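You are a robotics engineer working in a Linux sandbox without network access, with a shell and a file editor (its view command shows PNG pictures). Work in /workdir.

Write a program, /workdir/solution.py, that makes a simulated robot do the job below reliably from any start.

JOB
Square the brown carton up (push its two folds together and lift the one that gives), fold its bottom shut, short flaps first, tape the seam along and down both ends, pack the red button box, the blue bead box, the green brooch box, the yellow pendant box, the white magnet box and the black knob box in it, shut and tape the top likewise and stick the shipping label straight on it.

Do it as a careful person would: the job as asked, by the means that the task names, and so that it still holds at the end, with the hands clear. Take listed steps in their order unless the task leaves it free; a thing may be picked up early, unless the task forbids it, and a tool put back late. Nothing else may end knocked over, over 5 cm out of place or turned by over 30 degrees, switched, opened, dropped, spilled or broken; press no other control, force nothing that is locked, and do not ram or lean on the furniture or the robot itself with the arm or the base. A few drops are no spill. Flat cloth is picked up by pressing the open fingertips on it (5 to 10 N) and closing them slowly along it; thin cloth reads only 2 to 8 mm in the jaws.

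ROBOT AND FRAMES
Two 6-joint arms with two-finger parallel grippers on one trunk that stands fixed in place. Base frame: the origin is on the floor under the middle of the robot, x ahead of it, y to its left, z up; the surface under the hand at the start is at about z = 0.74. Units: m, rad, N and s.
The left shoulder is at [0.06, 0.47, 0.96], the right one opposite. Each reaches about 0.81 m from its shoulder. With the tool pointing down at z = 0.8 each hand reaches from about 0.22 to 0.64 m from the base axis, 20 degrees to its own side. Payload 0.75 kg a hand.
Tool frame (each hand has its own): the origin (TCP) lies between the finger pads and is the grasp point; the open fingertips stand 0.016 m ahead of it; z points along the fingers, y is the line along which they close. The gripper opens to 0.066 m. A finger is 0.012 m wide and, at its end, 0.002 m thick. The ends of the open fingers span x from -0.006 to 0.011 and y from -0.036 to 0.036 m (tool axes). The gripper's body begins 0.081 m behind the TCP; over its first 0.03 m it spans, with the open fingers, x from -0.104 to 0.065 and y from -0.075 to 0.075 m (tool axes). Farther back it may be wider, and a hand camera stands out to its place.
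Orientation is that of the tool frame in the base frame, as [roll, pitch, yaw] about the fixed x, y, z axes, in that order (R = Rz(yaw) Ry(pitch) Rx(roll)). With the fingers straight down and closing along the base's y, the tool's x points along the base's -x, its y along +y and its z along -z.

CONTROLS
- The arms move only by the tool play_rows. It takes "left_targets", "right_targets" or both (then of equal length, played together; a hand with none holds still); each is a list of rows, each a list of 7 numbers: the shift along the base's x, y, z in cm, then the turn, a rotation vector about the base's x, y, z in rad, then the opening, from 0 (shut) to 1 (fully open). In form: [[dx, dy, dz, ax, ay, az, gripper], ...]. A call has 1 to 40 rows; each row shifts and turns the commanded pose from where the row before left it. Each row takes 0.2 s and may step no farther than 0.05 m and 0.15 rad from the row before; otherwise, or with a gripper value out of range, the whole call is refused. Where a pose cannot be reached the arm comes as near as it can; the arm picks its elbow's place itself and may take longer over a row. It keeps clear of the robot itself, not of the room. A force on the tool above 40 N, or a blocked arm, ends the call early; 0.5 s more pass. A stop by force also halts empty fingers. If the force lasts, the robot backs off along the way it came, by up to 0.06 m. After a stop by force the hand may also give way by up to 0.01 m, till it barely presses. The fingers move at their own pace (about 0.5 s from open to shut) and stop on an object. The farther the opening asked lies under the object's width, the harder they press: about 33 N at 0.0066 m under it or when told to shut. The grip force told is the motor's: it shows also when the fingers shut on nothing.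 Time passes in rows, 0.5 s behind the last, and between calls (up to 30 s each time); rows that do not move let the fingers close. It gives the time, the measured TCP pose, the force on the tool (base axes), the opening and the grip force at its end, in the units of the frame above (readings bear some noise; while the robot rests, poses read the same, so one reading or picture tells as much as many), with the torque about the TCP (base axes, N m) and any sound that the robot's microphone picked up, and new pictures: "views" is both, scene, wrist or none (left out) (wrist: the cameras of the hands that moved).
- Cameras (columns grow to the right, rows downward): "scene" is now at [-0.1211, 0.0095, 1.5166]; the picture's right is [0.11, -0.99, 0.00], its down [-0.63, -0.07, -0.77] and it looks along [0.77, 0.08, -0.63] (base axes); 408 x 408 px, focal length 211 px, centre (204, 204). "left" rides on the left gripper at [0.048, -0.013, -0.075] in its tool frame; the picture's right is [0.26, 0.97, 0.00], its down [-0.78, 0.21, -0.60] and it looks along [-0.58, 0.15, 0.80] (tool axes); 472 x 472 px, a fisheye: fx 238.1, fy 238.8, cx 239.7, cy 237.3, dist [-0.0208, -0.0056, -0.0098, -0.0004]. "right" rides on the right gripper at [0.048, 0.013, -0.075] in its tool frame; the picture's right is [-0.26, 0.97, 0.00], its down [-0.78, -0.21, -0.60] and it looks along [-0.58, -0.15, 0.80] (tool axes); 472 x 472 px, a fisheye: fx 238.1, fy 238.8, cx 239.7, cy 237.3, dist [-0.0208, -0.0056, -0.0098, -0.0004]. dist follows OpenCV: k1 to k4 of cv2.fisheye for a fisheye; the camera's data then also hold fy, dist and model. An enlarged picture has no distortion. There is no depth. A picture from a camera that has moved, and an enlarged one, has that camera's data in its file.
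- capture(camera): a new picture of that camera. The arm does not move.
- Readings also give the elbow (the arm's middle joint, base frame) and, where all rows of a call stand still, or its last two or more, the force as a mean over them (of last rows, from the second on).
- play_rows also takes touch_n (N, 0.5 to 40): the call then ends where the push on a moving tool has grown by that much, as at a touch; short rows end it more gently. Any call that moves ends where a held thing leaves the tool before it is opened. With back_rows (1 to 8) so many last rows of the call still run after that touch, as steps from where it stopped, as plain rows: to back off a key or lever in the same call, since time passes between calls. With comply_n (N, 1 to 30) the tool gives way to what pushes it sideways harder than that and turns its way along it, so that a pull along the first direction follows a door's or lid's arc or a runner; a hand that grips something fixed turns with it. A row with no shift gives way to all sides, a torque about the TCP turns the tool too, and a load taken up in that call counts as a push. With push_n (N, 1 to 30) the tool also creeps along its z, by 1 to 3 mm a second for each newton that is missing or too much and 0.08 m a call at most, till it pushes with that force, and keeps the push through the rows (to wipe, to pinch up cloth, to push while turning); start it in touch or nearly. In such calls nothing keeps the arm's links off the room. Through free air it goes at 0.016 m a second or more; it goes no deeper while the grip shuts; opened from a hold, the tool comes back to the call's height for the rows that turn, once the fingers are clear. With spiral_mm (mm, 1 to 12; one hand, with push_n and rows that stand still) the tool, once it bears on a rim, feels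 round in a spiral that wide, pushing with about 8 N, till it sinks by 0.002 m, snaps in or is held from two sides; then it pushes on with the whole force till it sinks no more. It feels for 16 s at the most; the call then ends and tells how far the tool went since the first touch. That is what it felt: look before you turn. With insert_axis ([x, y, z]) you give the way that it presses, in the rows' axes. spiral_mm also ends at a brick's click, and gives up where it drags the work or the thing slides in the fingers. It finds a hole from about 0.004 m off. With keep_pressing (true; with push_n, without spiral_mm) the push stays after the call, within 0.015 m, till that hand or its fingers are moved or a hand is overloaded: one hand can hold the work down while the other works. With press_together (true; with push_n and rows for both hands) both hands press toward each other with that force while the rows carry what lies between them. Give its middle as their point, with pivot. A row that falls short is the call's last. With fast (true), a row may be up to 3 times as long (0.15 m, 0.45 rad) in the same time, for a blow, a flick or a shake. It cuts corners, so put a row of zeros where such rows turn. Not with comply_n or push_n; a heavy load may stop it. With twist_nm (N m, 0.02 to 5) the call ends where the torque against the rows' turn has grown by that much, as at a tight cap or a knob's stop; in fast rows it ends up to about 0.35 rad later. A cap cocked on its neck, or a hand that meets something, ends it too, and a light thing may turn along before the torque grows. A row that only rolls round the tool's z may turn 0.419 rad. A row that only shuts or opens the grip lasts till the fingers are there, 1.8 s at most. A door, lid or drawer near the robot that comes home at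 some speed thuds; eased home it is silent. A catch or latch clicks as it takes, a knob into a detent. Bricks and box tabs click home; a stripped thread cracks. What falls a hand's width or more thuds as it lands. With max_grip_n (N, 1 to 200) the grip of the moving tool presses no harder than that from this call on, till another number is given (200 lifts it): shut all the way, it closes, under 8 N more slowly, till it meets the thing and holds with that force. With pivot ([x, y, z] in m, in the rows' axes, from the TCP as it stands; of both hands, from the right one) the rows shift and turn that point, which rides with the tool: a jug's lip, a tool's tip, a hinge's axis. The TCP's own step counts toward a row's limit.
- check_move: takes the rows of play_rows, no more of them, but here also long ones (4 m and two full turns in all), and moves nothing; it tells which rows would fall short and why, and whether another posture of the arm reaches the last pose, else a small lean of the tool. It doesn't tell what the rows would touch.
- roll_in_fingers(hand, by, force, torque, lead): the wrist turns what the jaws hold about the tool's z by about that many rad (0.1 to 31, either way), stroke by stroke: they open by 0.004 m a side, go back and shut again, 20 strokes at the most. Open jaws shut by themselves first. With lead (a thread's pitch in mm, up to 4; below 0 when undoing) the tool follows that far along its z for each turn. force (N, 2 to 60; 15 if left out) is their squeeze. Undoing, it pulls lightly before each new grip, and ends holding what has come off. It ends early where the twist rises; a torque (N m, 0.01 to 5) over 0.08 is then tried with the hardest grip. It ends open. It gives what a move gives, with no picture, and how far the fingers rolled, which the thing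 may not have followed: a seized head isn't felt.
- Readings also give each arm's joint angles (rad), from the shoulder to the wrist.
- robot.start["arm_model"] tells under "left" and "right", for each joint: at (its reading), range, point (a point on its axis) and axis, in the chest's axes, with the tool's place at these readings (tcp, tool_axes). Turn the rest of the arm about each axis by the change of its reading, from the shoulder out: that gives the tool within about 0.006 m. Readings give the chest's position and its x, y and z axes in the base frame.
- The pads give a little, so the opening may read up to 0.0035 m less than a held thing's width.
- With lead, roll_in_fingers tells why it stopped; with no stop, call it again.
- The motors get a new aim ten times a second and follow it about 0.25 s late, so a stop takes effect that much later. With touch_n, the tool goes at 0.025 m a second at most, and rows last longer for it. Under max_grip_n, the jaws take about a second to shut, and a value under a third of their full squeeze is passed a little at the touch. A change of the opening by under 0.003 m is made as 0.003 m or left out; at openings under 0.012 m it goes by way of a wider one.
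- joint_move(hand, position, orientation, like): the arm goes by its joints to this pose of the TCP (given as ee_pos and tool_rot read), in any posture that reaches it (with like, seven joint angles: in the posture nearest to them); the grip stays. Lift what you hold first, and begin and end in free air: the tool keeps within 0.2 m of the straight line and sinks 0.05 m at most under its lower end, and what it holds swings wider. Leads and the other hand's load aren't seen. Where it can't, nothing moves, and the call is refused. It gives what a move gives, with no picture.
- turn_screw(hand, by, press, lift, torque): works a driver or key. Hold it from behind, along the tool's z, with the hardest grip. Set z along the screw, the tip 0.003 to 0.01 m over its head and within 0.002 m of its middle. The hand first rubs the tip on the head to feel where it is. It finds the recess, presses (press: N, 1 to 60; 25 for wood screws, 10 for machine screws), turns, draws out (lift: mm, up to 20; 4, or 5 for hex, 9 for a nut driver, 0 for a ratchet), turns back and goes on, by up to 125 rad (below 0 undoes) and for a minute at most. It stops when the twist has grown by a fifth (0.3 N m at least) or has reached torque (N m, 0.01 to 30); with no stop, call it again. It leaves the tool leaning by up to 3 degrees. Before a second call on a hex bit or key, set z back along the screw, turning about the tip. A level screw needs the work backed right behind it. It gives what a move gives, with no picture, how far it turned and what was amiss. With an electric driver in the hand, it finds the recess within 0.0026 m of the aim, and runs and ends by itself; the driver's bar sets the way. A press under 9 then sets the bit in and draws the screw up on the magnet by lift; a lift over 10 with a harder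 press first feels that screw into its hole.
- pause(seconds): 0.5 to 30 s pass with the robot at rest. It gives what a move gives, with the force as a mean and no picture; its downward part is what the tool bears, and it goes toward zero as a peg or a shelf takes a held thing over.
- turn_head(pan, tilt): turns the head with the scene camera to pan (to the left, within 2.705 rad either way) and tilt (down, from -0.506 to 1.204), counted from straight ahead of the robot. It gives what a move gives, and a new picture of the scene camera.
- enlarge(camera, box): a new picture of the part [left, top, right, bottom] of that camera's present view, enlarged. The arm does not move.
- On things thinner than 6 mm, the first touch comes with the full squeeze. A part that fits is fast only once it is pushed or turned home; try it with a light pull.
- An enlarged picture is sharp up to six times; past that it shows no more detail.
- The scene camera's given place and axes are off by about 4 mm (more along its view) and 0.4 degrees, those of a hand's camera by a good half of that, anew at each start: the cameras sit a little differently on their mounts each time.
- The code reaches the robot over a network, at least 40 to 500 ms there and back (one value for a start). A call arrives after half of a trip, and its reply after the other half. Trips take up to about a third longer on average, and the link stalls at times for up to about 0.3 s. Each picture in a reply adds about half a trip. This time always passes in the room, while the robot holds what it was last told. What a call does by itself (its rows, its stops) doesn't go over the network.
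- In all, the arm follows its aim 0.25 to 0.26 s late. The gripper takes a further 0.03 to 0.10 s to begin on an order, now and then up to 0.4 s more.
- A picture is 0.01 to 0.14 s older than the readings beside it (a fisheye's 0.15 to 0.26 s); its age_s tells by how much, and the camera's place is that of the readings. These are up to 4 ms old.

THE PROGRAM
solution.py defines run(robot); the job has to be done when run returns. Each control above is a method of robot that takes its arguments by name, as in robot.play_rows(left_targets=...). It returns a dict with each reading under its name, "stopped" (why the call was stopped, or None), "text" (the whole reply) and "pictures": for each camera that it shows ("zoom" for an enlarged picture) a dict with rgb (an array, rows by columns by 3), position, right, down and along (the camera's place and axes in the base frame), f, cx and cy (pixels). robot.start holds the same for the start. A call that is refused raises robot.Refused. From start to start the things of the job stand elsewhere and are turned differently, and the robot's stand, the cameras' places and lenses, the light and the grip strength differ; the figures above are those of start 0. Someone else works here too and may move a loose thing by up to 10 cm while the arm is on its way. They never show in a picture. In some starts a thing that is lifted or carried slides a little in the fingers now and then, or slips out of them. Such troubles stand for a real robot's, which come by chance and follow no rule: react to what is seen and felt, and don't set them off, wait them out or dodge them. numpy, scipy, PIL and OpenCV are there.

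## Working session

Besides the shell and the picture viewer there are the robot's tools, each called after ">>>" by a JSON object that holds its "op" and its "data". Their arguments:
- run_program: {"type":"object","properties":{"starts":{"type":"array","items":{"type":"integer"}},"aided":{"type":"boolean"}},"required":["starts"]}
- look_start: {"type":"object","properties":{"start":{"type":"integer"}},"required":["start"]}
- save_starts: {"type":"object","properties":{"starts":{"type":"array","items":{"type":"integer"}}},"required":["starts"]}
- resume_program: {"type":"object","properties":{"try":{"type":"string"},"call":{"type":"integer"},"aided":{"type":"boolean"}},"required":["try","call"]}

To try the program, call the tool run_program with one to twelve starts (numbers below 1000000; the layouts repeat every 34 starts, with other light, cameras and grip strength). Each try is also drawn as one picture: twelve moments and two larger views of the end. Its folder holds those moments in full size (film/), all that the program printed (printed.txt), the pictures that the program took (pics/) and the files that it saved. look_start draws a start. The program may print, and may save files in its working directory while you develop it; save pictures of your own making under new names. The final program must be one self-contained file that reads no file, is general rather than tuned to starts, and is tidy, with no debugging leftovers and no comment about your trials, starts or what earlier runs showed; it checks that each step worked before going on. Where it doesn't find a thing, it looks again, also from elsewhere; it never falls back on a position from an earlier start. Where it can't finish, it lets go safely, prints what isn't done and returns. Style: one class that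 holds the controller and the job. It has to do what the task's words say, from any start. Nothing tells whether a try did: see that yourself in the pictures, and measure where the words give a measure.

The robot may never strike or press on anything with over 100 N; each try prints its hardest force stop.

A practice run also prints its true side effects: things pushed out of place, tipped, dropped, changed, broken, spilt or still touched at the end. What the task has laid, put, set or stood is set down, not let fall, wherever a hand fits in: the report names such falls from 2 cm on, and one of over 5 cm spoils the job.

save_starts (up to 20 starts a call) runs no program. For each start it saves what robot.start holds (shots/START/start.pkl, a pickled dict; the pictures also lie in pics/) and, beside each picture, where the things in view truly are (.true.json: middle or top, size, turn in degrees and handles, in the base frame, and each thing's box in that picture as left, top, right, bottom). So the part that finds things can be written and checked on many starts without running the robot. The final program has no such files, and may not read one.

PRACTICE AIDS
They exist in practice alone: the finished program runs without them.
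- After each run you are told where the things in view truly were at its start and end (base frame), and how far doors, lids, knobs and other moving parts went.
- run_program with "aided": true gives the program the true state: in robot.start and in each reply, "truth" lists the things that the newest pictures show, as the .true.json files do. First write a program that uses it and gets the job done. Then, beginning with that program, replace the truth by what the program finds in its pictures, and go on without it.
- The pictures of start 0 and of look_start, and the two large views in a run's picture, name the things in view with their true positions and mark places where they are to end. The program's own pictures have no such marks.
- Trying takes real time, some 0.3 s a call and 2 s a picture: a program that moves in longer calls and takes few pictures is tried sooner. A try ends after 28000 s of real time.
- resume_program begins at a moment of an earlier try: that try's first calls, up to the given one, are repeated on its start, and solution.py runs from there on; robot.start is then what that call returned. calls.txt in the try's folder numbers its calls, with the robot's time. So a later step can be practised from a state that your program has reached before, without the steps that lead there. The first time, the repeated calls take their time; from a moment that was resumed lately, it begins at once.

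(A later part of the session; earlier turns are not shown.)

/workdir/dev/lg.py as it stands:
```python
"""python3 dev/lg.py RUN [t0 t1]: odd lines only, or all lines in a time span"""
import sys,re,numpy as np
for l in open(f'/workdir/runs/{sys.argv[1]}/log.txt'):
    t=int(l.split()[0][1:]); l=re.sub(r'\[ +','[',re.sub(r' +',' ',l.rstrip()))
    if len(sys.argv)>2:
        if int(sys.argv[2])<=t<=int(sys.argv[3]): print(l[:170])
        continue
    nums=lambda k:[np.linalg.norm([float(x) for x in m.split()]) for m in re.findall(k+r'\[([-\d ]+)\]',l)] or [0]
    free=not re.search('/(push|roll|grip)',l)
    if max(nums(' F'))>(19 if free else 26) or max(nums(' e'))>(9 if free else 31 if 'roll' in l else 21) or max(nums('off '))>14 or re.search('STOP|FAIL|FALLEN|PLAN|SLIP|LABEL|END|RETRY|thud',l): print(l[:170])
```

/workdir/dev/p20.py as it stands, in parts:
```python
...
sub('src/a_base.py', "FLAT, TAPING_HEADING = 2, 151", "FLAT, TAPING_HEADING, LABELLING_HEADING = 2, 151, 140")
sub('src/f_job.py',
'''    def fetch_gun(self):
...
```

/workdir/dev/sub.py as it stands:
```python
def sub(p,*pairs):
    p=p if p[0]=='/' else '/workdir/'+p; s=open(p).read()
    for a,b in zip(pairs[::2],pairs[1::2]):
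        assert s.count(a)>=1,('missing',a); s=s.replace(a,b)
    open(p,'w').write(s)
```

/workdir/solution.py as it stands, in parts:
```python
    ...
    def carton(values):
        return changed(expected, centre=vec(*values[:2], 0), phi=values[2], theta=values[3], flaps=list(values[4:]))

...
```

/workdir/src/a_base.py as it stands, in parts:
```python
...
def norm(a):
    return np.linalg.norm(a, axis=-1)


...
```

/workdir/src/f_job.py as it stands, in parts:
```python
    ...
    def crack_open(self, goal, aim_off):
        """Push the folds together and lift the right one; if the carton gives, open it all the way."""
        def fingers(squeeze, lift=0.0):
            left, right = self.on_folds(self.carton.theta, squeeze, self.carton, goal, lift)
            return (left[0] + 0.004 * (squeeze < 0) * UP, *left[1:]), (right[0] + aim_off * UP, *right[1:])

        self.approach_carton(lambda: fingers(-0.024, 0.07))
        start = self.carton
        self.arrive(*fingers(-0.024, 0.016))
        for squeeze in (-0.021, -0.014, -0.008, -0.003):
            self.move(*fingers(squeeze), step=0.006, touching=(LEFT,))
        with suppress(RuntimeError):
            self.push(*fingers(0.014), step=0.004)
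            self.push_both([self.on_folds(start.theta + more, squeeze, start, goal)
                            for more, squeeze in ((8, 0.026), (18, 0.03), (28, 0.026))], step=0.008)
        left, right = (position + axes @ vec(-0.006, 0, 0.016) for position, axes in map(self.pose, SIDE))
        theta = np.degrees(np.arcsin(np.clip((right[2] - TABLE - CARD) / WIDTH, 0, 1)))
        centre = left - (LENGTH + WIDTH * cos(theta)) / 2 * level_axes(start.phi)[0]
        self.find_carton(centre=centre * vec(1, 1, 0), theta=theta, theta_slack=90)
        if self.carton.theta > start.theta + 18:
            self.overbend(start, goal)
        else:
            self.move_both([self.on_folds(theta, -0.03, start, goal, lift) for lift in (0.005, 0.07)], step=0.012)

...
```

```bash
cd /workdir; cp -r src /tmp/src_104; grep -h "ASKEW\|LABEL" runs/104*/log.txt | cut -d' ' -f2- | tr '\n' ';'; echo; python3 dev/lg.py 104_start225 195 262 | cut -c1-190
```

```text
ASKEW -0.0;LABEL [  3 -27] 0.9;LABEL [  1 -27] 1.1;ASKEW -0.7;LABEL [  3 -23] 1.0;LABEL [  3 -23] 1.7;ASKEW -0.9;LABEL [  1 -26] 0.2;LABEL [  3 -26] 0.5;ASKEW -0.3;LABEL [  1 -25] 0.0;LABEL [  2 -25] 0.1;ASKEW -0.9;LABEL [  6 -23] 0.9;LABEL [  6 -23] 0.6;ASKEW 0.5;LABEL [  2 -26] 1.0;LABEL [  3 -26] 0.9;ASKEW 1.0;LABEL [  3 -24] -0.6;LABEL [  2 -24] -0.3;ASKEW 0.2;LABEL [  0 -26] -0.7;LABEL [  0 -26] -0.7;ASKEW 0.0;LABEL [  5 -22] 1.1;LABEL [  5 -23] 1.0;ASKEW 2.0;LABEL [  1 -26] -1.6;LABEL [  0 -26] -1.5;ASKEW -0.8;LABEL [  3 -22] 2.5;LABEL [  2 -22] 2.4;ASKEW 0.3;LABEL [ -1 -24] 2.3;LABEL [ -1 -24] 2.4;
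t195 slide_flat:1195/arrive l[358 108 793] e[-1 1 -1] F[1 0 2] w53.0 r[352 -124 793] e[-1 -2 -1] F[1 0 3] w53.0
t196 slide_flat:1195/arrive r[354 -120 794] e[1 2 0] F[-4 -4 2] w53.0
t199 slide_flat:1196/push_both l[351 94 767] e[7 1 6] F[7 -2 3] w52.8 r[350 -134 771] e[5 2 10] F[4 5 4] w52.8
t200 slide_flat:1197/move l[346 94 835] e[1 -1 1] F[0 0 -5] w53.0 r[347 -136 838] e[2 -1 4] F[-1 0 -4] w53.0
t200 LOOK slide_flat:1198/find_carton lyi [349 -18] phi91 th2 f[0 0 0 0] q0.25 off [4 2] err[-2 -1] -0 0 lyi tf[0 0 0 0] tilt[1 1 1]
t202 crack_open:1223/approach_carton l[345 183 829] e[-1 -1 0] F[6 -5 -2] w53.0 r[351 -220 833] e[-1 0 -1] F[6 4 -3] w53.0
t202 LOOK crack_open:1223/approach_carton lyi [349 -18] phi91 th2 f[0 0 0 0] q0.25 off [0 0] err[-1 -1] -0 0 lyi tf[0 0 0 0] tilt[1 1 1]
t204 crack_open:1225/arrive l[347 186 775] e[0 2 -1] F[1 -2 2] w53.0 r[351 -223 779] e[-1 -3 -1] F[1 2 3] w53.0
t204 crack_open:1225/arrive l[346 184 774] e[-1 0 -2] F[4 -3 -1] w53.0 r[354 -216 781] e[2 4 1] F[-5 -4 1] w53.0
t206 crack_open:1227/move l[348 181 761] e[2 -1 1] F[-4 4 3] w53.0 r[352 -221 770] e[0 -2 6] F[-5 -8 22] w53.7
t207 crack_open:1227/move l[348 178 760] e[2 -2 0] F[-4 4 2] w53.0 r[352 -215 758] e[0 0 -6] F[-6 -6 8] w52.8
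t207 crack_open:1227/move l[348 175 760] e[1 -1 0] F[-5 4 1] w53.0 r[351 -210 764] e[-1 1 0] F[-1 -1 -5] w53.0
t208 crack_open:1227/move l[349 172 761] e[2 -1 1] F[-4 4 2] w53.0 r[354 -208 766] e[2 2 2] F[2 1 -4] w53.0
t210 crack_open:1229/push l[350 167 758] e[3 2 2] F[-7 11 7] w52.8 r[349 -207 759] e[-2 -6 -5] F[-3 -8 3] w53.0
t212 crack_open:1230/push_both l[355 175 758] e[8 11 0] F[2 16 2] w52.8 r[356 -194 819] e[5 -21 -8] F[4 -19 0] w52.8
t212 LOOK crack_open:1235/find_carton lyi [348 -10] phi94 th22 f[0 0 0 0] q0.15 off [-9 -3] err[-9 -1] 3 20 lyi tf[0 0 0 0] tilt[1 3 44]
t229 overbend:1244/push_both l[357 184 758] e[-98 115 -118] F[-2 1 6] w52.8 r[361 -178 855] e[-94 -85 -43] F[1 0 2] w53.0
t229 STOP overbend:1244/push_both stopped in row 7 (right hand): the force on the tool passed its limit at 46 N (the reading [0.68 0.52 1.97 0.34 0.54 -1.15] [0.61 0.27 2
t238 overbend:1247/push_both l[417 186 777] e[-38 80 -31] F[3 0 0] w53.0 r[417 -181 863] e[-38 -27 -31] F[4 1 0] w53.0
t238 STOP overbend:1247/push_both stopped in row 9 (left hand): the force on the tool passed its limit at 40 N (the readings [0.52 0.57 1.84 0.62 0.63 -1.52] [0.5 0.37 1.
t238 RETRY stopped in row 9 (left hand): the force on the tool passed its limit at 40 N (the readings ['square_up:1278', 'crack_open:1237']
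t239 free_hands:1990/push l[416 186 776] e[-1 0 -1] F[3 -1 0] w53.0
t240 free_hands:1995/grip l[416 185 776] e[-1 -1 -1] F[1 -2 -1]
t242 free_hands:1998/move l[414 186 865] e[-3 -1 -2] F[-1 0 -5]
t243 free_hands:1998/move l[418 186 868] e[1 0 1] F[2 -1 -4]
t244 free_hands:1990/push r[412 -182 858] e[-4 0 -3] F[5 2 0] w53.0
t245 free_hands:1995/grip r[410 -182 857] e[-5 -1 -4] F[4 3 -1]
t247 free_hands:1998/move r[412 -180 953] e[-3 1 1] F[1 -1 -4]
t248 free_hands:1998/move r[416 -182 950] e[1 -1 -1] F[-5 -3 -1]
t250 step_aside:998/wait_at l[379 290 1017] e[-1 0 -3] F[6 -3 0]
t251 step_aside:998/wait_at r[379 -249 1019] e[-1 1 -1] F[6 2 1]
t251 LOOK attempt:2022/seek_carton lyi [414 6] phi93 th2 f[0 0 0 0] q0.26 off [66 17] err[2 -1] -0 0 lyi tf[0 1 0 0] tilt[1 0 1]
```

```bash
cd /workdir && python3 dev/lg.py 104_start231 545 628 | cut -c1-170; grep -c "crack_open:.*push l" runs/104*/log.txt | cut -c15- | tr '\n' ' '; python3 dev/t10.py 104
```

```text
t549 hold_top:1645/travel l[317 65 1009] e[-2 -1 0] F[4 -7 1]
t550 hold_top:1646/arrive l[320 69 987] e[1 2 -2] F[1 -1 2]
t551 hold_top:1646/arrive l[319 66 988] e[0 -1 -1] F[-3 6 -2]
t553 hold_top:1647/push l[319 61 936] e[0 -6 18] F[-6 2 23]
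t556 lay_tape:1667/move r[545 -41 1027] e[-1 -3 -8] F[1 0 -1] w21.8 roller[-136 -5 -68] q5 0.53
t557 lay_tape:1668/move r[542 -33 1050] e[-2 3 5] F[1 0 -9] w21.8 roller[-125 2 -44] q5 0.56
t559 press_on_wall:1631/roll r[532 -36 1044] e[8 -10 -1] F[13 4 -4] w22.8 roller[-108 -5 -48] q5 0.56
t560 press_on_wall:1631/roll r[534 -36 1045] e[10 -9 1] F[-5 -7 -4] w23.5 roller[-101 -3 -44] q5 0.59
t561 press_on_wall:1631/roll r[535 -36 1045] e[12 -10 1] F[-5 -7 -5] w23.8 roller[-98 -2 -43] q5 0.61
t562 lay_tape:1671/roll r[535 -37 1058] e[12 -10 1] F[4 -1 -8] w23.8 roller[-97 -3 -29] q5 0.62
t565 lay_tape:1673/roll r[526 -29 1111] e[1 -1 0] F[4 2 -8] w21.8 roller[-91 -1 22] q5 0.68 heard: rip
t566 lay_tape:1674/move r[535 -31 1107] e[4 0 0] F[-9 -6 -7] w21.8 roller[-100 2 18] q5 0.69
t571 lay_tape:1676/roll r[460 -4 1080] e[-2 -2 13] F[8 5 2] w24.7 roller[-4 -2 -3] q5 0.48 heard: rip, rip, rip, rip
t574 let_go_of_top:1650/move l[437 182 1018] e[0 -3 0] F[-6 3 -2]
t576 hold_top:1645/travel l[467 72 1008] e[1 1 2] F[-8 5 -2] w0.0
t577 hold_top:1646/arrive l[465 70 985] e[-2 0 -1] F[2 0 2] w0.0
t578 hold_top:1646/arrive l[466 70 985] e[-1 -1 -1] F[-8 4 0] w0.0
t581 hold_top:1647/push l[469 69 932] e[2 -2 18] F[3 -1 12] w0.0
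t585 lay_tape:1681/roll r[372 37 1092] e[-2 -4 18] F[6 4 2] w24.7 roller[70 -3 1] q5 0.23 heard: rip, rip
t589 lay_tape:1682/move r[171 145 1056] e[-4 0 1] F[1 -10 -4] w21.8 roller[107 0 19] q5 0.86
t592 let_go_of_top:1650/move l[437 187 1022] e[1 2 4] F[8 -4 0]
t593 HELD 24.8 [43 -17 12] beta 25.6
t593 LOOK lay_tape:1686/find_carton inv [391 31] phi154 th87 f[90 90 90 90] q0.22 off [2 -2] err[5 3] 0 -1 inv tf[90 90 90 90] tilt[1 1 0]
t600 hold_top:1645/travel l[424 38 1004] e[2 3 -4] F[-6 5 -1]
t600 hold_top:1646/arrive l[419 32 987] e[-2 -3 -1] F[2 -1 2]
t602 hold_top:1646/arrive l[421 36 985] e[-1 1 -3] F[6 -5 1]
t604 hold_top:1647/push l[421 33 934] e[0 -3 17] F[-1 1 16]
t607 lay_tape:1688/arrive r[154 157 1012] e[0 0 -3] F[-1 1 -1] w21.8 roller[127 0 -26] q5 0.92
t608 lay_tape:1688/arrive r[154 159 1019] e[1 1 4] F[0 3 -9] w21.8 roller[130 1 -22] q5 0.92
t610 press_on_wall:1631/roll r[166 148 1013] e[-9 1 1] F[-4 13 -6] w24.7 roller[99 0 -8] q5 0.94 heard: rip
t611 press_on_wall:1631/roll r[163 149 1009] e[-11 2 -3] F[-4 1 -2] w25.0 roller[96 1 -4] q5 0.96
t612 press_on_wall:1631/roll r[163 149 1009] e[-11 2 -3] F[-3 0 -2] w25.4 roller[95 1 -2] q5 0.97
t613 lay_tape:1690/roll r[162 150 1003] e[-13 3 -1] F[-5 4 -1] w25.7 roller[94 1 -4] q5 0.98 heard: rip
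t614 lay_tape:1692/roll r[162 149 987] e[-13 2 -1] F[-6 5 -1] w25.7 roller[94 1 -19] q5 0.99
t622 lay_tape:1693/move r[315 -90 1198] e[2 0 -2] F[-4 -5 -8] w22.3 roller[47 -151 98] q5 0.56 heard: snap
t625 let_go_of_top:1650/move l[438 183 1024] e[-1 0 6] F[7 -4 0]
t627 lay_tape:1697/travel r[481 -171 1116] e[1 0 -4] F[0 1 -1] w22.1 roller[-135 -141 17] q5 0.54
t627 LOOK lay_tape:1698/find_carton inv [390 31] phi154 th87 f[90 90 90 90] q0.21 off [-1 0] err[3 4] 0 -1 inv tf[90 90 90 90] tilt[1 1 0]
t627 RETRY the tape does not cover the seam and both ends ['lay_tape:1700']
214/log.txt:1 217/log.txt:1 221/log.txt:2 222/log.txt:1 223/log.txt:1 225/log.txt:6 227/log.txt:1 229/log.txt:1 230/log.txt:1 231/log.txt:6 232/log.txt:1 233/log.txt:1 104_start225 th2 z-1 sq8 un | th2 z0 sq8 un | th2 z-1 sq8 OK | th2 z-1 sq8 un | th2 z0 sq8 un | th2 z4 sq8 OK
104_start231 th2 z0 sq6 un | th2 z0 sq6 un | th2 z2 sq7 un | th2 z0 sq7 un | th2 z0 sq6 un | th2 z4 sq6 OK
z 759:2+2/4 760:0+6/6 761:1+0/1 762:3+1/4 763:5+0/5 764:2+0/3
z-lz 0:1+0/1 1:1+6/7 2:2+2/4 3:0+1/1 4:4+0/4 5:4+0/5 6:1+0/1
th 2:13+9/23
sq 6:3+3/6 7:4+2/6 8:6+4/10 11:0+0/1
```

```bash
cd /workdir && cat > /tmp/q3.py <<'E'
import re,glob,numpy as np
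ok,un=[],[]
for r in sorted(glob.glob('/workdir/runs/09*/log.txt')+glob.glob('/workdir/runs/10*/log.txt')):
    L=open(r).read().split('\n')
    for i,l in enumerate(L):
        if re.search(r'LOOK crack_open:\d+/find',l):
            m=re.search(r'th(\d+) .*q(\S+) .*err\[[^]]*\] \S+ (\S+) .*tilt\[\s*\S+\s+\S+\s+(\S+)\]',l)
            v=[list(map(int,x.split())) for x in re.findall(r'\[([^]]*)\]',L[i-1])] if 'push_both l' in L[i-1] else None
            if not m or not v: continue
            th,q,e,t=int(m[1]),float(m[2]),float(m[3]),int(m[4]); span=round(np.linalg.norm(np.subtract(v[0],v[3])))
            if th-e>15: ok.append((th,q,span))
            elif t>15: un.append((th,q,span))
ok=np.array(ok); print(len(ok),np.percentile(ok,[0,2,5,50,95,100],axis=0).round(2).tolist()); print(sorted(un))
E
python3 /tmp/q3.py; python3 dev/lg.py 104_start230 276 345 | cut -c1-150 | grep -v "free_hands\|wait_at"; python3 dev/lg.py 104_start223 530 543 | cut -c1-150
```

```text
74 [[25.0, 0.24, 362.0], [25.46, 0.24, 363.0], [26.0, 0.25, 363.0], [27.0, 0.27, 365.0], [29.0, 0.29, 366.0], [29.0, 0.29, 367.0]]
[(2, 0.15, 373), (3, 0.15, 373), (3, 0.15, 373), (3, 0.16, 372), (3, 0.16, 374), (4, 0.15, 373), (4, 0.18, 373), (5, 0.17, 376), (5, 0.18, 373), (5, 0.18, 373), (6, 0.16, 374), (7, 0.15, 373), (8, 0.15, 374), (8, 0.17, 372), (8, 0.2, 373), (9, 0.17, 373), (16, 0.18, 371), (17, 0.16, 374), (17, 0.17, 362), (18, 0.14, 375), (22, 0.15, 374)]
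t276 LOOK tape gun [448 -331 781] -3 q0.33 off [0 1 0] err [-2 -3 0]
t278 grip_gun:1519/arrive r[388 -346 817] e[0 -1 0] F[-5 -2 2] w45.8
t280 grip_gun:1520/arrive r[408 -346 772] e[-1 0 0] F[-5 -2 3] w45.8
t281 grip_gun:1521/grip r[410 -345 771] e[1 0 -1] F[-7 -3 4] w21.9
t285 fetch_gun:1516/travel r[442 -346 953] e[-38 -65 -167] F[0 1 0] w0.0 roller[-379 -319 -1] q5 0.63
t285 STOP fetch_gun:1516/travel stopped in row 12 (right hand): the held thing left the tool; the commanded pose is now th [0.27 -0.07 2.1 0.17 0.62 -
t285 RETRY stopped in row 12 (right hand): the held thing left the tool; the commanded pose is now th ['lay_tape:1658', 'fetch_gun:1516']
t300 LOOK attempt:2022/seek_carton inv [390 -2] phi152 th89 f[48 83 52 88] q0.26 off [0 0] err[1 -1] -0 0 inv tf[48 83 52 88] tilt[1 1 1]
t328 find_fallen:1095/travel r[387 -367 952] e[-3 -5 -3] F[-6 -2 -1]
t337 find_fallen:1095/travel r[392 -360 956] e[2 3 1] F[-4 -2 -1]
t338 FALLEN tape gun [407 -375 783] phi3 up[-0. 0. 1.] q181 true [410 -373 781] 0 cpu30
t534 pick_box:1784/approach l[456 351 848] e[1 2 -2] F[2 0 3]
t535 LOOK yellow pendant box [455 350 769] 10 q0.26 off [0 1 0] err [4 3 0]
t537 pick_box:1786/arrive l[455 349 814] e[0 -1 -1] F[2 -1 4]
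t539 pick_box:1787/move l[454 352 780] e[-1 2 0] F[2 0 4]
t540 pick_box:1788/grip l[457 347 780] e[2 -2 0] F[-5 1 1] w33.8
t542 pick_box:1793/move l[456 348 902] e[1 -1 2] F[-1 0 -4] w0.0
t542 RETRY the yellow pendant box is not in the hand ['pack_box:1880', 'fetch_box:1849']
t543 free_hands:1990/push l[456 349 903] e[0 0 1] F[0 0 -4] w0.0
```

```bash
cd /workdir/dev && cat > p21.py <<'E'
from sub import sub
sub('src/f_job.py',
"        if self.carton.theta > start.theta + 18:\n",
"        # A carton that is only lifted at one side can look ajar too, but then it fits poorly.\n"
"        if self.carton.theta > start.theta + 18 and self.carton.quality > 0.78 * start.quality:\n")
E
python3 p21.py && cd .. && ./mk.sh final && cp solution.py /tmp/final_105.py && cp -r src /tmp/src_105 && awk 'length>120' solution.py | wc -l
```

```text
0
```

>>> {"op": "run_program", "data": {"starts": [234,235,238,239,240,241,242,243,244,245,246,247]}}

```text
start 234: the program ran to its end; ended at 1051 s after 479 calls; force stops 0; side effects: none; picture: runs/105_start234/film.png
truly, at the start (base frame, m): red button box middle [0.409, 0.427, 0.769], turned -89.0 degrees; brown carton inside top [0.435, 0.136, 0.818], turned -106.0 degrees; blue bead box middle [0.406, 0.333, 0.769], turned -96.0 degrees; green brooch box middle [0.499, 0.425, 0.769], turned -91.0 degrees; yellow pendant box middle [0.496, 0.331, 0.769], turned -89.0 degrees; white magnet box middle [0.589, 0.422, 0.769], turned -96.0 degrees; black knob box middle [0.586, 0.328, 0.769], turned -91.0 degrees; shipping label middle [0.506, -0.376, 0.827], turned -93.0 degrees; brown carton back bottom flap middle [0.351, 0.005, 0.751], turned to 0.0 degrees (shut 90.0, open 0.0); brown carton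 back wall middle [0.434, -0.019, 0.751], turned to 178.0 degrees (shut 90.0, open 0.0); brown carton back top flap middle [0.517, -0.044, 0.751], turned to 0.0 degrees (shut 90.0, open 0.0); brown carton front bottom flap middle [0.393, 0.149, 0.742], turned to 0.0 degrees (shut 90.0, open 0.0); brown carton left bottom flap middle [0.405, 0.176, 0.748], turned to 0.0 degrees (shut 90.0, open 0.0); order board middle [0.498, 0.378, 0.746], turned -92.0 degrees; brown carton left wall middle [0.484, 0.153, 0.748], turned to 2.0 degrees (shut 90.0, open 0.0); red tape gun middle [0.517, -0.229, 0.781], turned -3.0 degrees
truly, at the end (base frame, m): brown carton middle [0.468, 0.046, 0.79], turned -39.0 degrees; black knob box middle [0.398, -0.042, 0.76], turned -128.0 degrees; shipping label middle [0.404, -0.04, 0.84], turned -130.0 degrees; brown carton back top flap middle [0.398, -0.046, 0.838], turned to 90.3 degrees (shut 90.0, open 0.0); brown carton right top flap middle [0.473, -0.059, 0.834], turned to 90.0 degrees (shut 90.0, open 0.0); red tape gun middle [0.518, -0.233, 0.781], turned -2.0 degrees; brown carton back wall middle [0.374, -0.076, 0.79], turned to 91.5 degrees (shut 90.0, open 0.0); label feeder middle [0.532, -0.377, 0.789], turned -93.0 degrees; brown carton right wall middle [0.504, -0.083, 0.79], turned to 88.5 degrees (shut 90.0, open 0.0); tape board middle [0.515, -0.304, 0.746], turned -93.0 degrees; order board middle [0.498, 0.378, 0.746], turned -92.0 degrees; brown carton left top flap middle [0.368, 0.029, 0.834], turned to 90.0 degrees (shut 90.0, open 0.0); brown carton front top flap middle [0.444, 0.016, 0.838], turned to 90.2 degrees (shut 90.0, open 0.0); brown carton left wall middle [0.338, 0.052, 0.79], turned to 88.5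 degrees (shut 90.0, open 0.0)
truly, parts that move: brown carton back bottom flap turns from 90 (shut) to 0 (open) degrees: 0 at the start, -1.6 to 90.3 on the way, 90 at the end; brown carton back wall turns from 90 (shut) to 0 (open) degrees: 178 at the start, 45 to 178 on the way, 91.5 at the end; brown carton back top flap turns from 90 (shut) to 0 (open) degrees: 0 at the start, -74.7 to 90.3 on the way, 90.3 at the end; brown carton front bottom flap turns from 90 (shut) to 0 (open) degrees: 0 at the start, -1.5 to 90.3 on the way, 90 at the end; brown carton left bottom flap turns from 90 (shut) to 0 (open) degrees: 0 at the start, 0 to 106.6 on the way, 89.7 at the end; brown carton left wall turns from 90 (shut) to 0 (open) degrees: 2 at the start, 2 to 135 on the way, 88.5 at the end; brown carton left top flap turns from 90 (shut) to 0 (open) degrees: 0 at the start, 0 to 106.7 on the way, 90 at the end; brown carton front top flap turns from 90 (shut) to 0 (open) degrees: 0 at the start, -70.2 to 90.3 on the way, 90.2 at the end

start 235: the program ran to its end; ended at 1183 s after 504 calls; force stops 0; side effects: none; picture: runs/105_start235/film.png
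truly, at the start (base frame, m): brown carton middle [0.377, 0.101, 0.742], turned -77.0 degrees; red button box middle [0.326, 0.381, 0.769], turned -83.0 degrees; brown carton inside top [0.336, 0.091, 0.818], turned -77.0 degrees; blue bead box middle [0.334, 0.288, 0.769], turned -90.0 degrees; green brooch box middle [0.416, 0.388, 0.769], turned -85.0 degrees; yellow pendant box middle [0.423, 0.295, 0.769], turned -83.0 degrees; white magnet box middle [0.506, 0.395, 0.769], turned -90.0 degrees; black knob box middle [0.513, 0.302, 0.769], turned -85.0 degrees; shipping label middle [0.433, -0.398, 0.827], turned -90.0 degrees; brown carton front bottom flap middle [0.293, 0.081, 0.742], turned to 0.0 degrees (shut 90.0, open 0.0); brown carton left bottom flap middle [0.29, 0.112, 0.748], turned to 0.0 degrees (shut 90.0, open 0.0); brown carton back bottom flap middle [0.327, -0.065, 0.751], turned to 0.0 degrees (shut 90.0, open 0.0); brown carton left wall middle [0.371, 0.13, 0.748], turned to 2.0 degrees (shut 90.0, open 0.0); brown carton back wall middle [0.411, -0.045, 0.751], turned to 178.0 degrees (shut 90.0, open 0.0); brown carton left top flap middle [0.451, 0.149, 0.748], turned to 0.0 degrees (shut 90.0, open 0.0); brown carton front top flap middle [0.461, 0.12, 0.742], turned to 0.0 degrees (shut 90.0, open 0.0)
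truly, at the end (base frame, m): brown carton middle [0.464, 0.056, 0.79], turned -38.0 degrees; black knob box middle [0.396, -0.032, 0.76], turned -129.0 degrees; shipping label middle [0.403, -0.029, 0.84], turned -129.0 degrees; red tape gun middle [0.443, -0.25, 0.781], turned -1.0 degrees; brown carton back top flap middle [0.395, -0.037, 0.838], turned to 90.3 degrees (shut 90.0, open 0.0); order board middle [0.419, 0.341, 0.746], turned -86.0 degrees; brown carton right top flap middle [0.471, -0.049, 0.834], turned to 90.0 degrees (shut 90.0, open 0.0); label feeder middle [0.459, -0.397, 0.789], turned -90.0 degrees; brown carton back wall middle [0.371, -0.066, 0.79], turned to 91.5 degrees (shut 90.0, open 0.0); tape board middle [0.438, -0.325, 0.746], turned -90.0 degrees; brown carton right wall middle [0.501, -0.072, 0.79], turned to 88.5 degrees (shut 90.0, open 0.0); brown carton left top flap middle [0.364, 0.038, 0.834], turned to 90.0 degrees (shut 90.0, open 0.0); brown carton front top flap middle [0.44, 0.026, 0.838], turned to 90.2 degrees (shut 90.0, open 0.0); brown carton left wall middle [0.334, 0.061, 0.79], turned to 88.5 degrees (shut 90.0, open 0.0)
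truly, parts that move: brown carton front bottom flap turns from 90 (shut) to 0 (open) degrees: 0 at the start, -0.2 to 90.3 on the way, 90 at the end; brown carton left bottom flap turns from 90 (shut) to 0 (open) degrees: 0 at the start, 0 to 109.1 on the way, 89.7 at the end; brown carton back bottom flap turns from 90 (shut) to 0 (open) degrees: 0 at the start, -1.7 to 90.3 on the way, 90 at the end; brown carton left wall turns from 90 (shut) to 0 (open) degrees: 2 at the start, 2 to 135 on the way, 88.5 at the end; brown carton back wall turns from 90 (shut) to 0 (open) degrees: 178 at the start, 45 to 178 on the way, 91.5 at the end; brown carton left top flap turns from 90 (shut) to 0 (open) degrees: 0 at the start, 0 to 106.1 on the way, 90 at the end; brown carton front top flap turns from 90 (shut) to 0 (open) degrees: 0 at the start, -70 to 90.3 on the way, 90.2 at the end; brown carton back top flap turns from 90 (shut) to 0 (open) degrees: 0 at the start, -69.5 to 90.3 on the way, 90.3 at the end

start 238: the program ran to its end; ended at 1141 s after 495 calls; force stops 0; side effects: none; picture: runs/105_start238/film.png
truly, at the start (base frame, m): red button box middle [0.393, 0.474, 0.769], turned -82.0 degrees; brown carton inside top [0.462, 0.195, 0.818], turned -105.0 degrees; blue bead box middle [0.402, 0.381, 0.769], turned -89.0 degrees; green brooch box middle [0.483, 0.483, 0.769], turned -84.0 degrees; yellow pendant box middle [0.492, 0.389, 0.769], turned -82.0 degrees; white magnet box middle [0.572, 0.491, 0.769], turned -89.0 degrees; black knob box middle [0.581, 0.398, 0.769], turned -84.0 degrees; shipping label middle [0.493, -0.32, 0.827], turned -87.0 degrees; brown carton back bottom flap middle [0.381, 0.062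, 0.751], turned to 0.0 degrees (shut 90.0, open 0.0); brown carton back wall middle [0.464, 0.039, 0.751], turned to 178.0 degrees (shut 90.0, open 0.0); brown carton back top flap middle [0.548, 0.017, 0.751], turned to 0.0 degrees (shut 90.0, open 0.0); brown carton front bottom flap middle [0.419, 0.206, 0.742], turned to 0.0 degrees (shut 90.0, open 0.0); brown carton left bottom flap middle [0.431, 0.234, 0.748], turned to 0.0 degrees (shut 90.0, open 0.0); red tape gun middle [0.49, -0.173, 0.781], turned 3.0 degrees; brown carton left wall middle [0.511, 0.213, 0.748], turned to 2.0 degrees (shut 90.0, open 0.0); brown carton front top flap middle [0.586, 0.162, 0.742], turned to 0.0 degrees (shut 90.0, open 0.0)
truly, at the end (base frame, m): brown carton middle [0.468, 0.079, 0.79], turned -41.0 degrees; black knob box middle [0.395, -0.011, 0.76], turned -132.0 degrees; shipping label middle [0.402, -0.004, 0.84], turned -130.0 degrees; label feeder middle [0.519, -0.319, 0.789], turned -87.0 degrees; brown carton left top flap middle [0.368, 0.065, 0.834], turned to 89.9 degrees (shut 90.0, open 0.0); red tape gun middle [0.499, -0.178, 0.781], turned 2.0 degrees; tape board middle [0.495, -0.248, 0.746], turned -87.0 degrees; brown carton back top flap middle [0.395, -0.011, 0.838], turned to 90.3 degrees (shut 90.0, open 0.0); brown carton front top flap middle [0.443, 0.05, 0.838], turned to 90.3 degrees (shut 90.0, open 0.0); brown carton right top flap middle [0.471, -0.027, 0.834], turned to 90.0 degrees (shut 90.0, open 0.0); brown carton left wall middle [0.339, 0.09, 0.79], turned to 88.4 degrees (shut 90.0, open 0.0); brown carton back wall middle [0.37, -0.04, 0.79], turned to 91.6 degrees (shut 90.0, open 0.0); order board middle [0.487, 0.436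, 0.746], turned -85.0 degrees; brown carton right wall middle [0.5, -0.051, 0.79], turned to 88.4 degrees (shut 90.0, open 0.0)
truly, parts that move: brown carton back bottom flap turns from 90 (shut) to 0 (open) degrees: 0 at the start, -1.6 to 90.3 on the way, 90 at the end; brown carton back wall turns from 90 (shut) to 0 (open) degrees: 178 at the start, 45 to 178 on the way, 91.6 at the end; brown carton back top flap turns from 90 (shut) to 0 (open) degrees: 0 at the start, -69.9 to 90.3 on the way, 90.3 at the end; brown carton front bottom flap turns from 90 (shut) to 0 (open) degrees: 0 at the start, -0.9 to 90.3 on the way, 90 at the end; brown carton left bottom flap turns from 90 (shut) to 0 (open) degrees: 0 at the start, 0 to 105.9 on the way, 89.7 at the end; brown carton left wall turns from 90 (shut) to 0 (open) degrees: 2 at the start, 2 to 135 on the way, 88.4 at the end; brown carton front top flap turns from 90 (shut) to 0 (open) degrees: 0 at the start, -69.2 to 90.3 on the way, 90.3 at the end; brown carton left top flap turns from 90 (shut) to 0 (open) degrees: 0 at the start, 0 to 103.3 on the way, 89.9 at the end

start 239: the program ran to its end; ended at 1393 s after 649 calls; force stops 0; side effects: none; picture: runs/105_start239/film.png
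truly, at the start (base frame, m): red button box middle [0.468, 0.457, 0.769], turned -177.0 degrees; brown carton inside top [0.414, 0.095, 0.818], turned -122.0 degrees; blue bead box middle [0.374, 0.457, 0.769], turned 176.0 degrees; green brooch box middle [0.468, 0.367, 0.769], turned -179.0 degrees; yellow pendant box middle [0.374, 0.367, 0.769], turned -177.0 degrees; white magnet box middle [0.467, 0.277, 0.769], turned 176.0 degrees; black knob box middle [0.373, 0.277, 0.769], turned -179.0 degrees; brown carton back bottom flap middle [0.297, -0.01, 0.751], turned to 0.0 degrees (shut 90.0, open 0.0); brown carton back wall middle [0.371, -0.055, 0.751], turned to 178.0 degrees (shut 90.0, open 0.0); brown carton front bottom flap middle [0.376, 0.118, 0.742], turned to 0.0 degrees (shut 90.0, open 0.0); brown carton left bottom flap middle [0.395, 0.141, 0.748], turned to 0.0 degrees (shut 90.0, open 0.0); order board middle [0.421, 0.367, 0.746], turned 180.0 degrees; brown carton left wall middle [0.465, 0.098, 0.748], turned to 2.0 degrees (shut 90.0, open 0.0); brown carton back top flap middle [0.444, -0.1, 0.751], turned to 0.0 degrees (shut 90.0, open 0.0); brown carton front top flap middle [0.523, 0.027, 0.742], turned to 0.0 degrees (shut 90.0, open 0.0); brown carton left top flap middle [0.535, 0.055, 0.748], turned to 0.0 degrees (shut 90.0, open 0.0)
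truly, at the end (base frame, m): brown carton middle [0.462, 0.056, 0.79], turned -39.0 degrees; black knob box middle [0.394, -0.029, 0.76], turned 140.0 degrees; shipping label middle [0.399, -0.024, 0.84], turned -130.0 degrees; brown carton back top flap middle [0.394, -0.037, 0.838], turned to 90.3 degrees (shut 90.0, open 0.0); red tape gun middle [0.479, -0.332, 0.781], turned -1.0 degrees; order board middle [0.421, 0.367, 0.746], turned 180.0 degrees; brown carton right top flap middle [0.469, -0.049, 0.834], turned to 90.0 degrees (shut 90.0, open 0.0); brown carton back wall middle [0.37, -0.066, 0.79], turned to 91.9 degrees (shut 90.0, open 0.0); brown carton right wall middle [0.499, -0.072, 0.79], turned to 88.1 degrees (shut 90.0, open 0.0); brown carton left top flap middle [0.363, 0.039, 0.834], turned to 90.0 degrees (shut 90.0, open 0.0); tape board middle [0.445, -0.397, 0.746], turned -86.0 degrees; brown carton front top flap middle [0.438, 0.026, 0.838], turned to 90.3 degrees (shut 90.0, open 0.0); brown carton left wall middle [0.333, 0.062, 0.79], turned to 88.1 degrees (shut 90.0, open 0.0); label feeder middle [0.471, -0.468, 0.789], turned -86.0 degrees; orange t-shirt middle [0.659, 0.521, 0.775], its own corners (two of the hem, then the upper outer ends) [[0.579, 0.526, 0.742], [0.656, 0.545, 0.741], [0.676, 0.421, 0.741], [0.599, 0.593, 0.743]], the middle of its top edge [0.752, 0.469, 0.742], 18% lying open
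truly, parts that move: brown carton back bottom flap turns from 90 (shut) to 0 (open) degrees: 0 at the start, -1.6 to 90.3 on the way, 90 at the end; brown carton back wall turns from 90 (shut) to 0 (open) degrees: 178 at the start, 45 to 178 on the way, 91.9 at the end; brown carton front bottom flap turns from 90 (shut) to 0 (open) degrees: 0 at the start, -1 to 90.3 on the way, 90 at the end; brown carton left bottom flap turns from 90 (shut) to 0 (open) degrees: 0 at the start, 0 to 107.1 on the way, 89.7 at the end; brown carton left wall turns from 90 (shut) to 0 (open) degrees: 2 at the start, 2 to 135 on the way, 88.1 at the end; brown carton back top flap turns from 90 (shut) to 0 (open) degrees: 0 at the start, -74.5 to 90.3 on the way, 90.3 at the end; brown carton front top flap turns from 90 (shut) to 0 (open) degrees: 0 at the start, -72.8 to 90.3 on the way, 90.3 at the end; brown carton left top flap turns from 90 (shut) to 0 (open) degrees: 0 at the start, 0 to 106 on the way, 90 at the end

start 240: the program ran to its end; ended at 1129 s after 564 calls; force stops 0; side effects: none; picture: runs/105_start240/film.png
truly, at the start (base frame, m): brown carton middle [0.409, 0.036, 0.742], turned -67.0 degrees; red button box middle [0.307, 0.333, 0.769], turned -86.0 degrees; brown carton inside top [0.37, 0.019, 0.818], turned -67.0 degrees; blue bead box middle [0.309, 0.239, 0.769], turned -93.0 degrees; green brooch box middle [0.397, 0.334, 0.769], turned -88.0 degrees; yellow pendant box middle [0.399, 0.24, 0.769], turned -86.0 degrees; white magnet box middle [0.487, 0.336, 0.769], turned -93.0 degrees; black knob box middle [0.489, 0.242, 0.769], turned -88.0 degrees; shipping label middle [0.413, -0.472, 0.827], turned -87.0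 degrees; brown carton back bottom flap middle [0.389, -0.136, 0.751], turned to 0.0 degrees (shut 90.0, open 0.0); brown carton front bottom flap middle [0.33, 0.002, 0.742], turned to 0.0 degrees (shut 90.0, open 0.0); brown carton left bottom flap middle [0.321, 0.031, 0.748], turned to 0.0 degrees (shut 90.0, open 0.0); brown carton back wall middle [0.468, -0.102, 0.751], turned to 178.0 degrees (shut 90.0, open 0.0); brown carton left wall middle [0.397, 0.064, 0.748], turned to 2.0 degrees (shut 90.0, open 0.0); order board middle [0.398, 0.287, 0.746], turned -89.0 degrees; brown carton back top flap middle [0.548, -0.067, 0.751], turned to 0.0 degrees (shut 90.0, open 0.0)
truly, at the end (base frame, m): brown carton middle [0.464, 0.049, 0.79], turned -38.0 degrees; blue bead box middle [0.491, -0.037, 0.764], turned 47.0 degrees; black knob box middle [0.395, -0.042, 0.76], turned -128.0 degrees; shipping label middle [0.403, -0.035, 0.84], turned -128.0 degrees; red tape gun middle [0.415, -0.325, 0.781], turned 4.0 degrees; brown carton back top flap middle [0.396, -0.044, 0.838], turned to 90.3 degrees (shut 90.0, open 0.0); order board middle [0.398, 0.287, 0.746], turned -89.0 degrees; brown carton right top flap middle [0.472, -0.056, 0.834], turned to 89.9 degrees (shut 90.0, open 0.0); brown carton back wall middle [0.372, -0.074, 0.79], turned to 91.4 degrees (shut 90.0, open 0.0); brown carton right wall middle [0.502, -0.079, 0.79], turned to 88.6 degrees (shut 90.0, open 0.0); tape board middle [0.413, -0.399, 0.746], turned -87.0 degrees; brown carton left top flap middle [0.365, 0.03, 0.834], turned to 89.9 degrees (shut 90.0, open 0.0); brown carton front top flap middle [0.441, 0.019, 0.838], turned to 90.3 degrees (shut 90.0, open 0.0); label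 feeder middle [0.438, -0.47, 0.789], turned -87.0 degrees; brown carton left wall middle [0.334, 0.053, 0.79], turned to 88.6 degrees (shut 90.0, open 0.0); orange t-shirt middle [0.609, 0.521, 0.775], its own corners (two of the hem, then the upper outer ends) [[0.529, 0.526, 0.742], [0.606, 0.545, 0.741], [0.626, 0.421, 0.741], [0.549, 0.593, 0.743]], the middle of its top edge [0.702, 0.469, 0.742], 18% lying open
truly, parts that move: brown carton back bottom flap turns from 90 (shut) to 0 (open) degrees: 0 at the start, -2.9 to 90.3 on the way, 90 at the end; brown carton front bottom flap turns from 90 (shut) to 0 (open) degrees: 0 at the start, -9.3 to 90.3 on the way, 90 at the end; brown carton left bottom flap turns from 90 (shut) to 0 (open) degrees: 0 at the start, 0 to 106.2 on the way, 89.7 at the end; brown carton back wall turns from 90 (shut) to 0 (open) degrees: 178 at the start, 45 to 178 on the way, 91.4 at the end; brown carton left wall turns from 90 (shut) to 0 (open) degrees: 2 at the start, 2 to 135 on the way, 88.6 at the end; brown carton back top flap turns from 90 (shut) to 0 (open) degrees: 0 at the start, -65.5 to 90.3 on the way, 90.3 at the end; brown carton left top flap turns from 90 (shut) to 0 (open) degrees: 0 at the start, 0 to 105.9 on the way, 89.9 at the end; brown carton front top flap turns from 90 (shut) to 0 (open) degrees: 0 at the start, -69.3 to 90.3 on the way, 90.3 at the end

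start 241: the program ran to its end; ended at 945 s after 479 calls; force stops 0; side effects: none; picture: runs/105_start241/film.png
truly, at the start (base frame, m): brown carton middle [0.422, 0.026, 0.742], turned -87.0 degrees; red button box middle [0.349, 0.339, 0.769], turned -90.0 degrees; brown carton inside top [0.38, 0.024, 0.818], turned -87.0 degrees; blue bead box middle [0.345, 0.245, 0.769], turned -97.0 degrees; green brooch box middle [0.439, 0.334, 0.769], turned -92.0 degrees; yellow pendant box middle [0.434, 0.24, 0.769], turned -90.0 degrees; white magnet box middle [0.529, 0.329, 0.769], turned -97.0 degrees; black knob box middle [0.524, 0.235, 0.769], turned -92.0 degrees; shipping label middle [0.435, -0.449, 0.827], turned -91.0 degrees; brown carton front bottom flap middle [0.336, 0.022, 0.742], turned to 0.0 degrees (shut 90.0, open 0.0); brown carton left bottom flap middle [0.338, 0.052, 0.748], turned to 0.0 degrees (shut 90.0, open 0.0); brown carton left wall middle [0.42, 0.056, 0.748], turned to 2.0 degrees (shut 90.0, open 0.0); brown carton back bottom flap middle [0.343, -0.128, 0.751], turned to 0.0 degrees (shut 90.0, open 0.0); brown carton back wall middle [0.429, -0.124, 0.751], turned to 178.0 degrees (shut 90.0, open 0.0); brown carton left top flap middle [0.503, 0.06, 0.748], turned to 0.0 degrees (shut 90.0, open 0.0); brown carton front top flap middle [0.508, 0.03, 0.742], turned to 0.0 degrees (shut 90.0, open 0.0)
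truly, at the end (base frame, m): brown carton middle [0.464, 0.051, 0.79], turned -40.0 degrees; black knob box middle [0.396, -0.039, 0.76], turned -130.0 degrees; shipping label middle [0.403, -0.036, 0.84], turned -131.0 degrees; red tape gun middle [0.443, -0.302, 0.781], turned -2.0 degrees; brown carton back top flap middle [0.394, -0.041, 0.838], turned to 90.3 degrees (shut 90.0, open 0.0); order board middle [0.437, 0.287, 0.746], turned -93.0 degrees; brown carton right top flap middle [0.47, -0.055, 0.834], turned to 89.9 degrees (shut 90.0, open 0.0); brown carton back wall middle [0.37, -0.071, 0.79], turned to 91.8 degrees (shut 90.0, open 0.0); brown carton right wall middle [0.5, -0.078, 0.79], turned to 88.2 degrees (shut 90.0, open 0.0); tape board middle [0.441, -0.377, 0.746], turned -91.0 degrees; label feeder middle [0.461, -0.45, 0.789], turned -91.0 degrees; brown carton left top flap middle [0.365, 0.035, 0.834], turned to 89.9 degrees (shut 90.0, open 0.0); brown carton front top flap middle [0.44, 0.021, 0.838], turned to 90.3 degrees (shut 90.0, open 0.0); brown carton left wall middle [0.335, 0.058, 0.79], turned to 88.2 degrees (shut 90.0, open 0.0); orange t-shirt middle [0.659, 0.521, 0.775], its own corners (two of the hem, then the upper outer ends) [[0.579, 0.526, 0.742], [0.656, 0.545, 0.741], [0.676, 0.421, 0.741], [0.599, 0.593, 0.743]], the middle of its top edge [0.752, 0.469, 0.742], 18% lying open
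truly, parts that move: brown carton front bottom flap turns from 90 (shut) to 0 (open) degrees: 0 at the start, -1.5 to 90.3 on the way, 90 at the end; brown carton left bottom flap turns from 90 (shut) to 0 (open) degrees: 0 at the start, 0 to 113.5 on the way, 89.7 at the end; brown carton left wall turns from 90 (shut) to 0 (open) degrees: 2 at the start, 2 to 135 on the way, 88.2 at the end; brown carton back bottom flap turns from 90 (shut) to 0 (open) degrees: 0 at the start, -1.6 to 90.3 on the way, 90 at the end; brown carton back wall turns from 90 (shut) to 0 (open) degrees: 178 at the start, 45 to 178 on the way, 91.8 at the end; brown carton left top flap turns from 90 (shut) to 0 (open) degrees: 0 at the start, 0 to 106.7 on the way, 89.9 at the end; brown carton front top flap turns from 90 (shut) to 0 (open) degrees: 0 at the start, -69.8 to 90.3 on the way, 90.3 at the end; brown carton back top flap turns from 90 (shut) to 0 (open) degrees: 0 at the start, -70.9 to 90.3 on the way, 90.3 at the end

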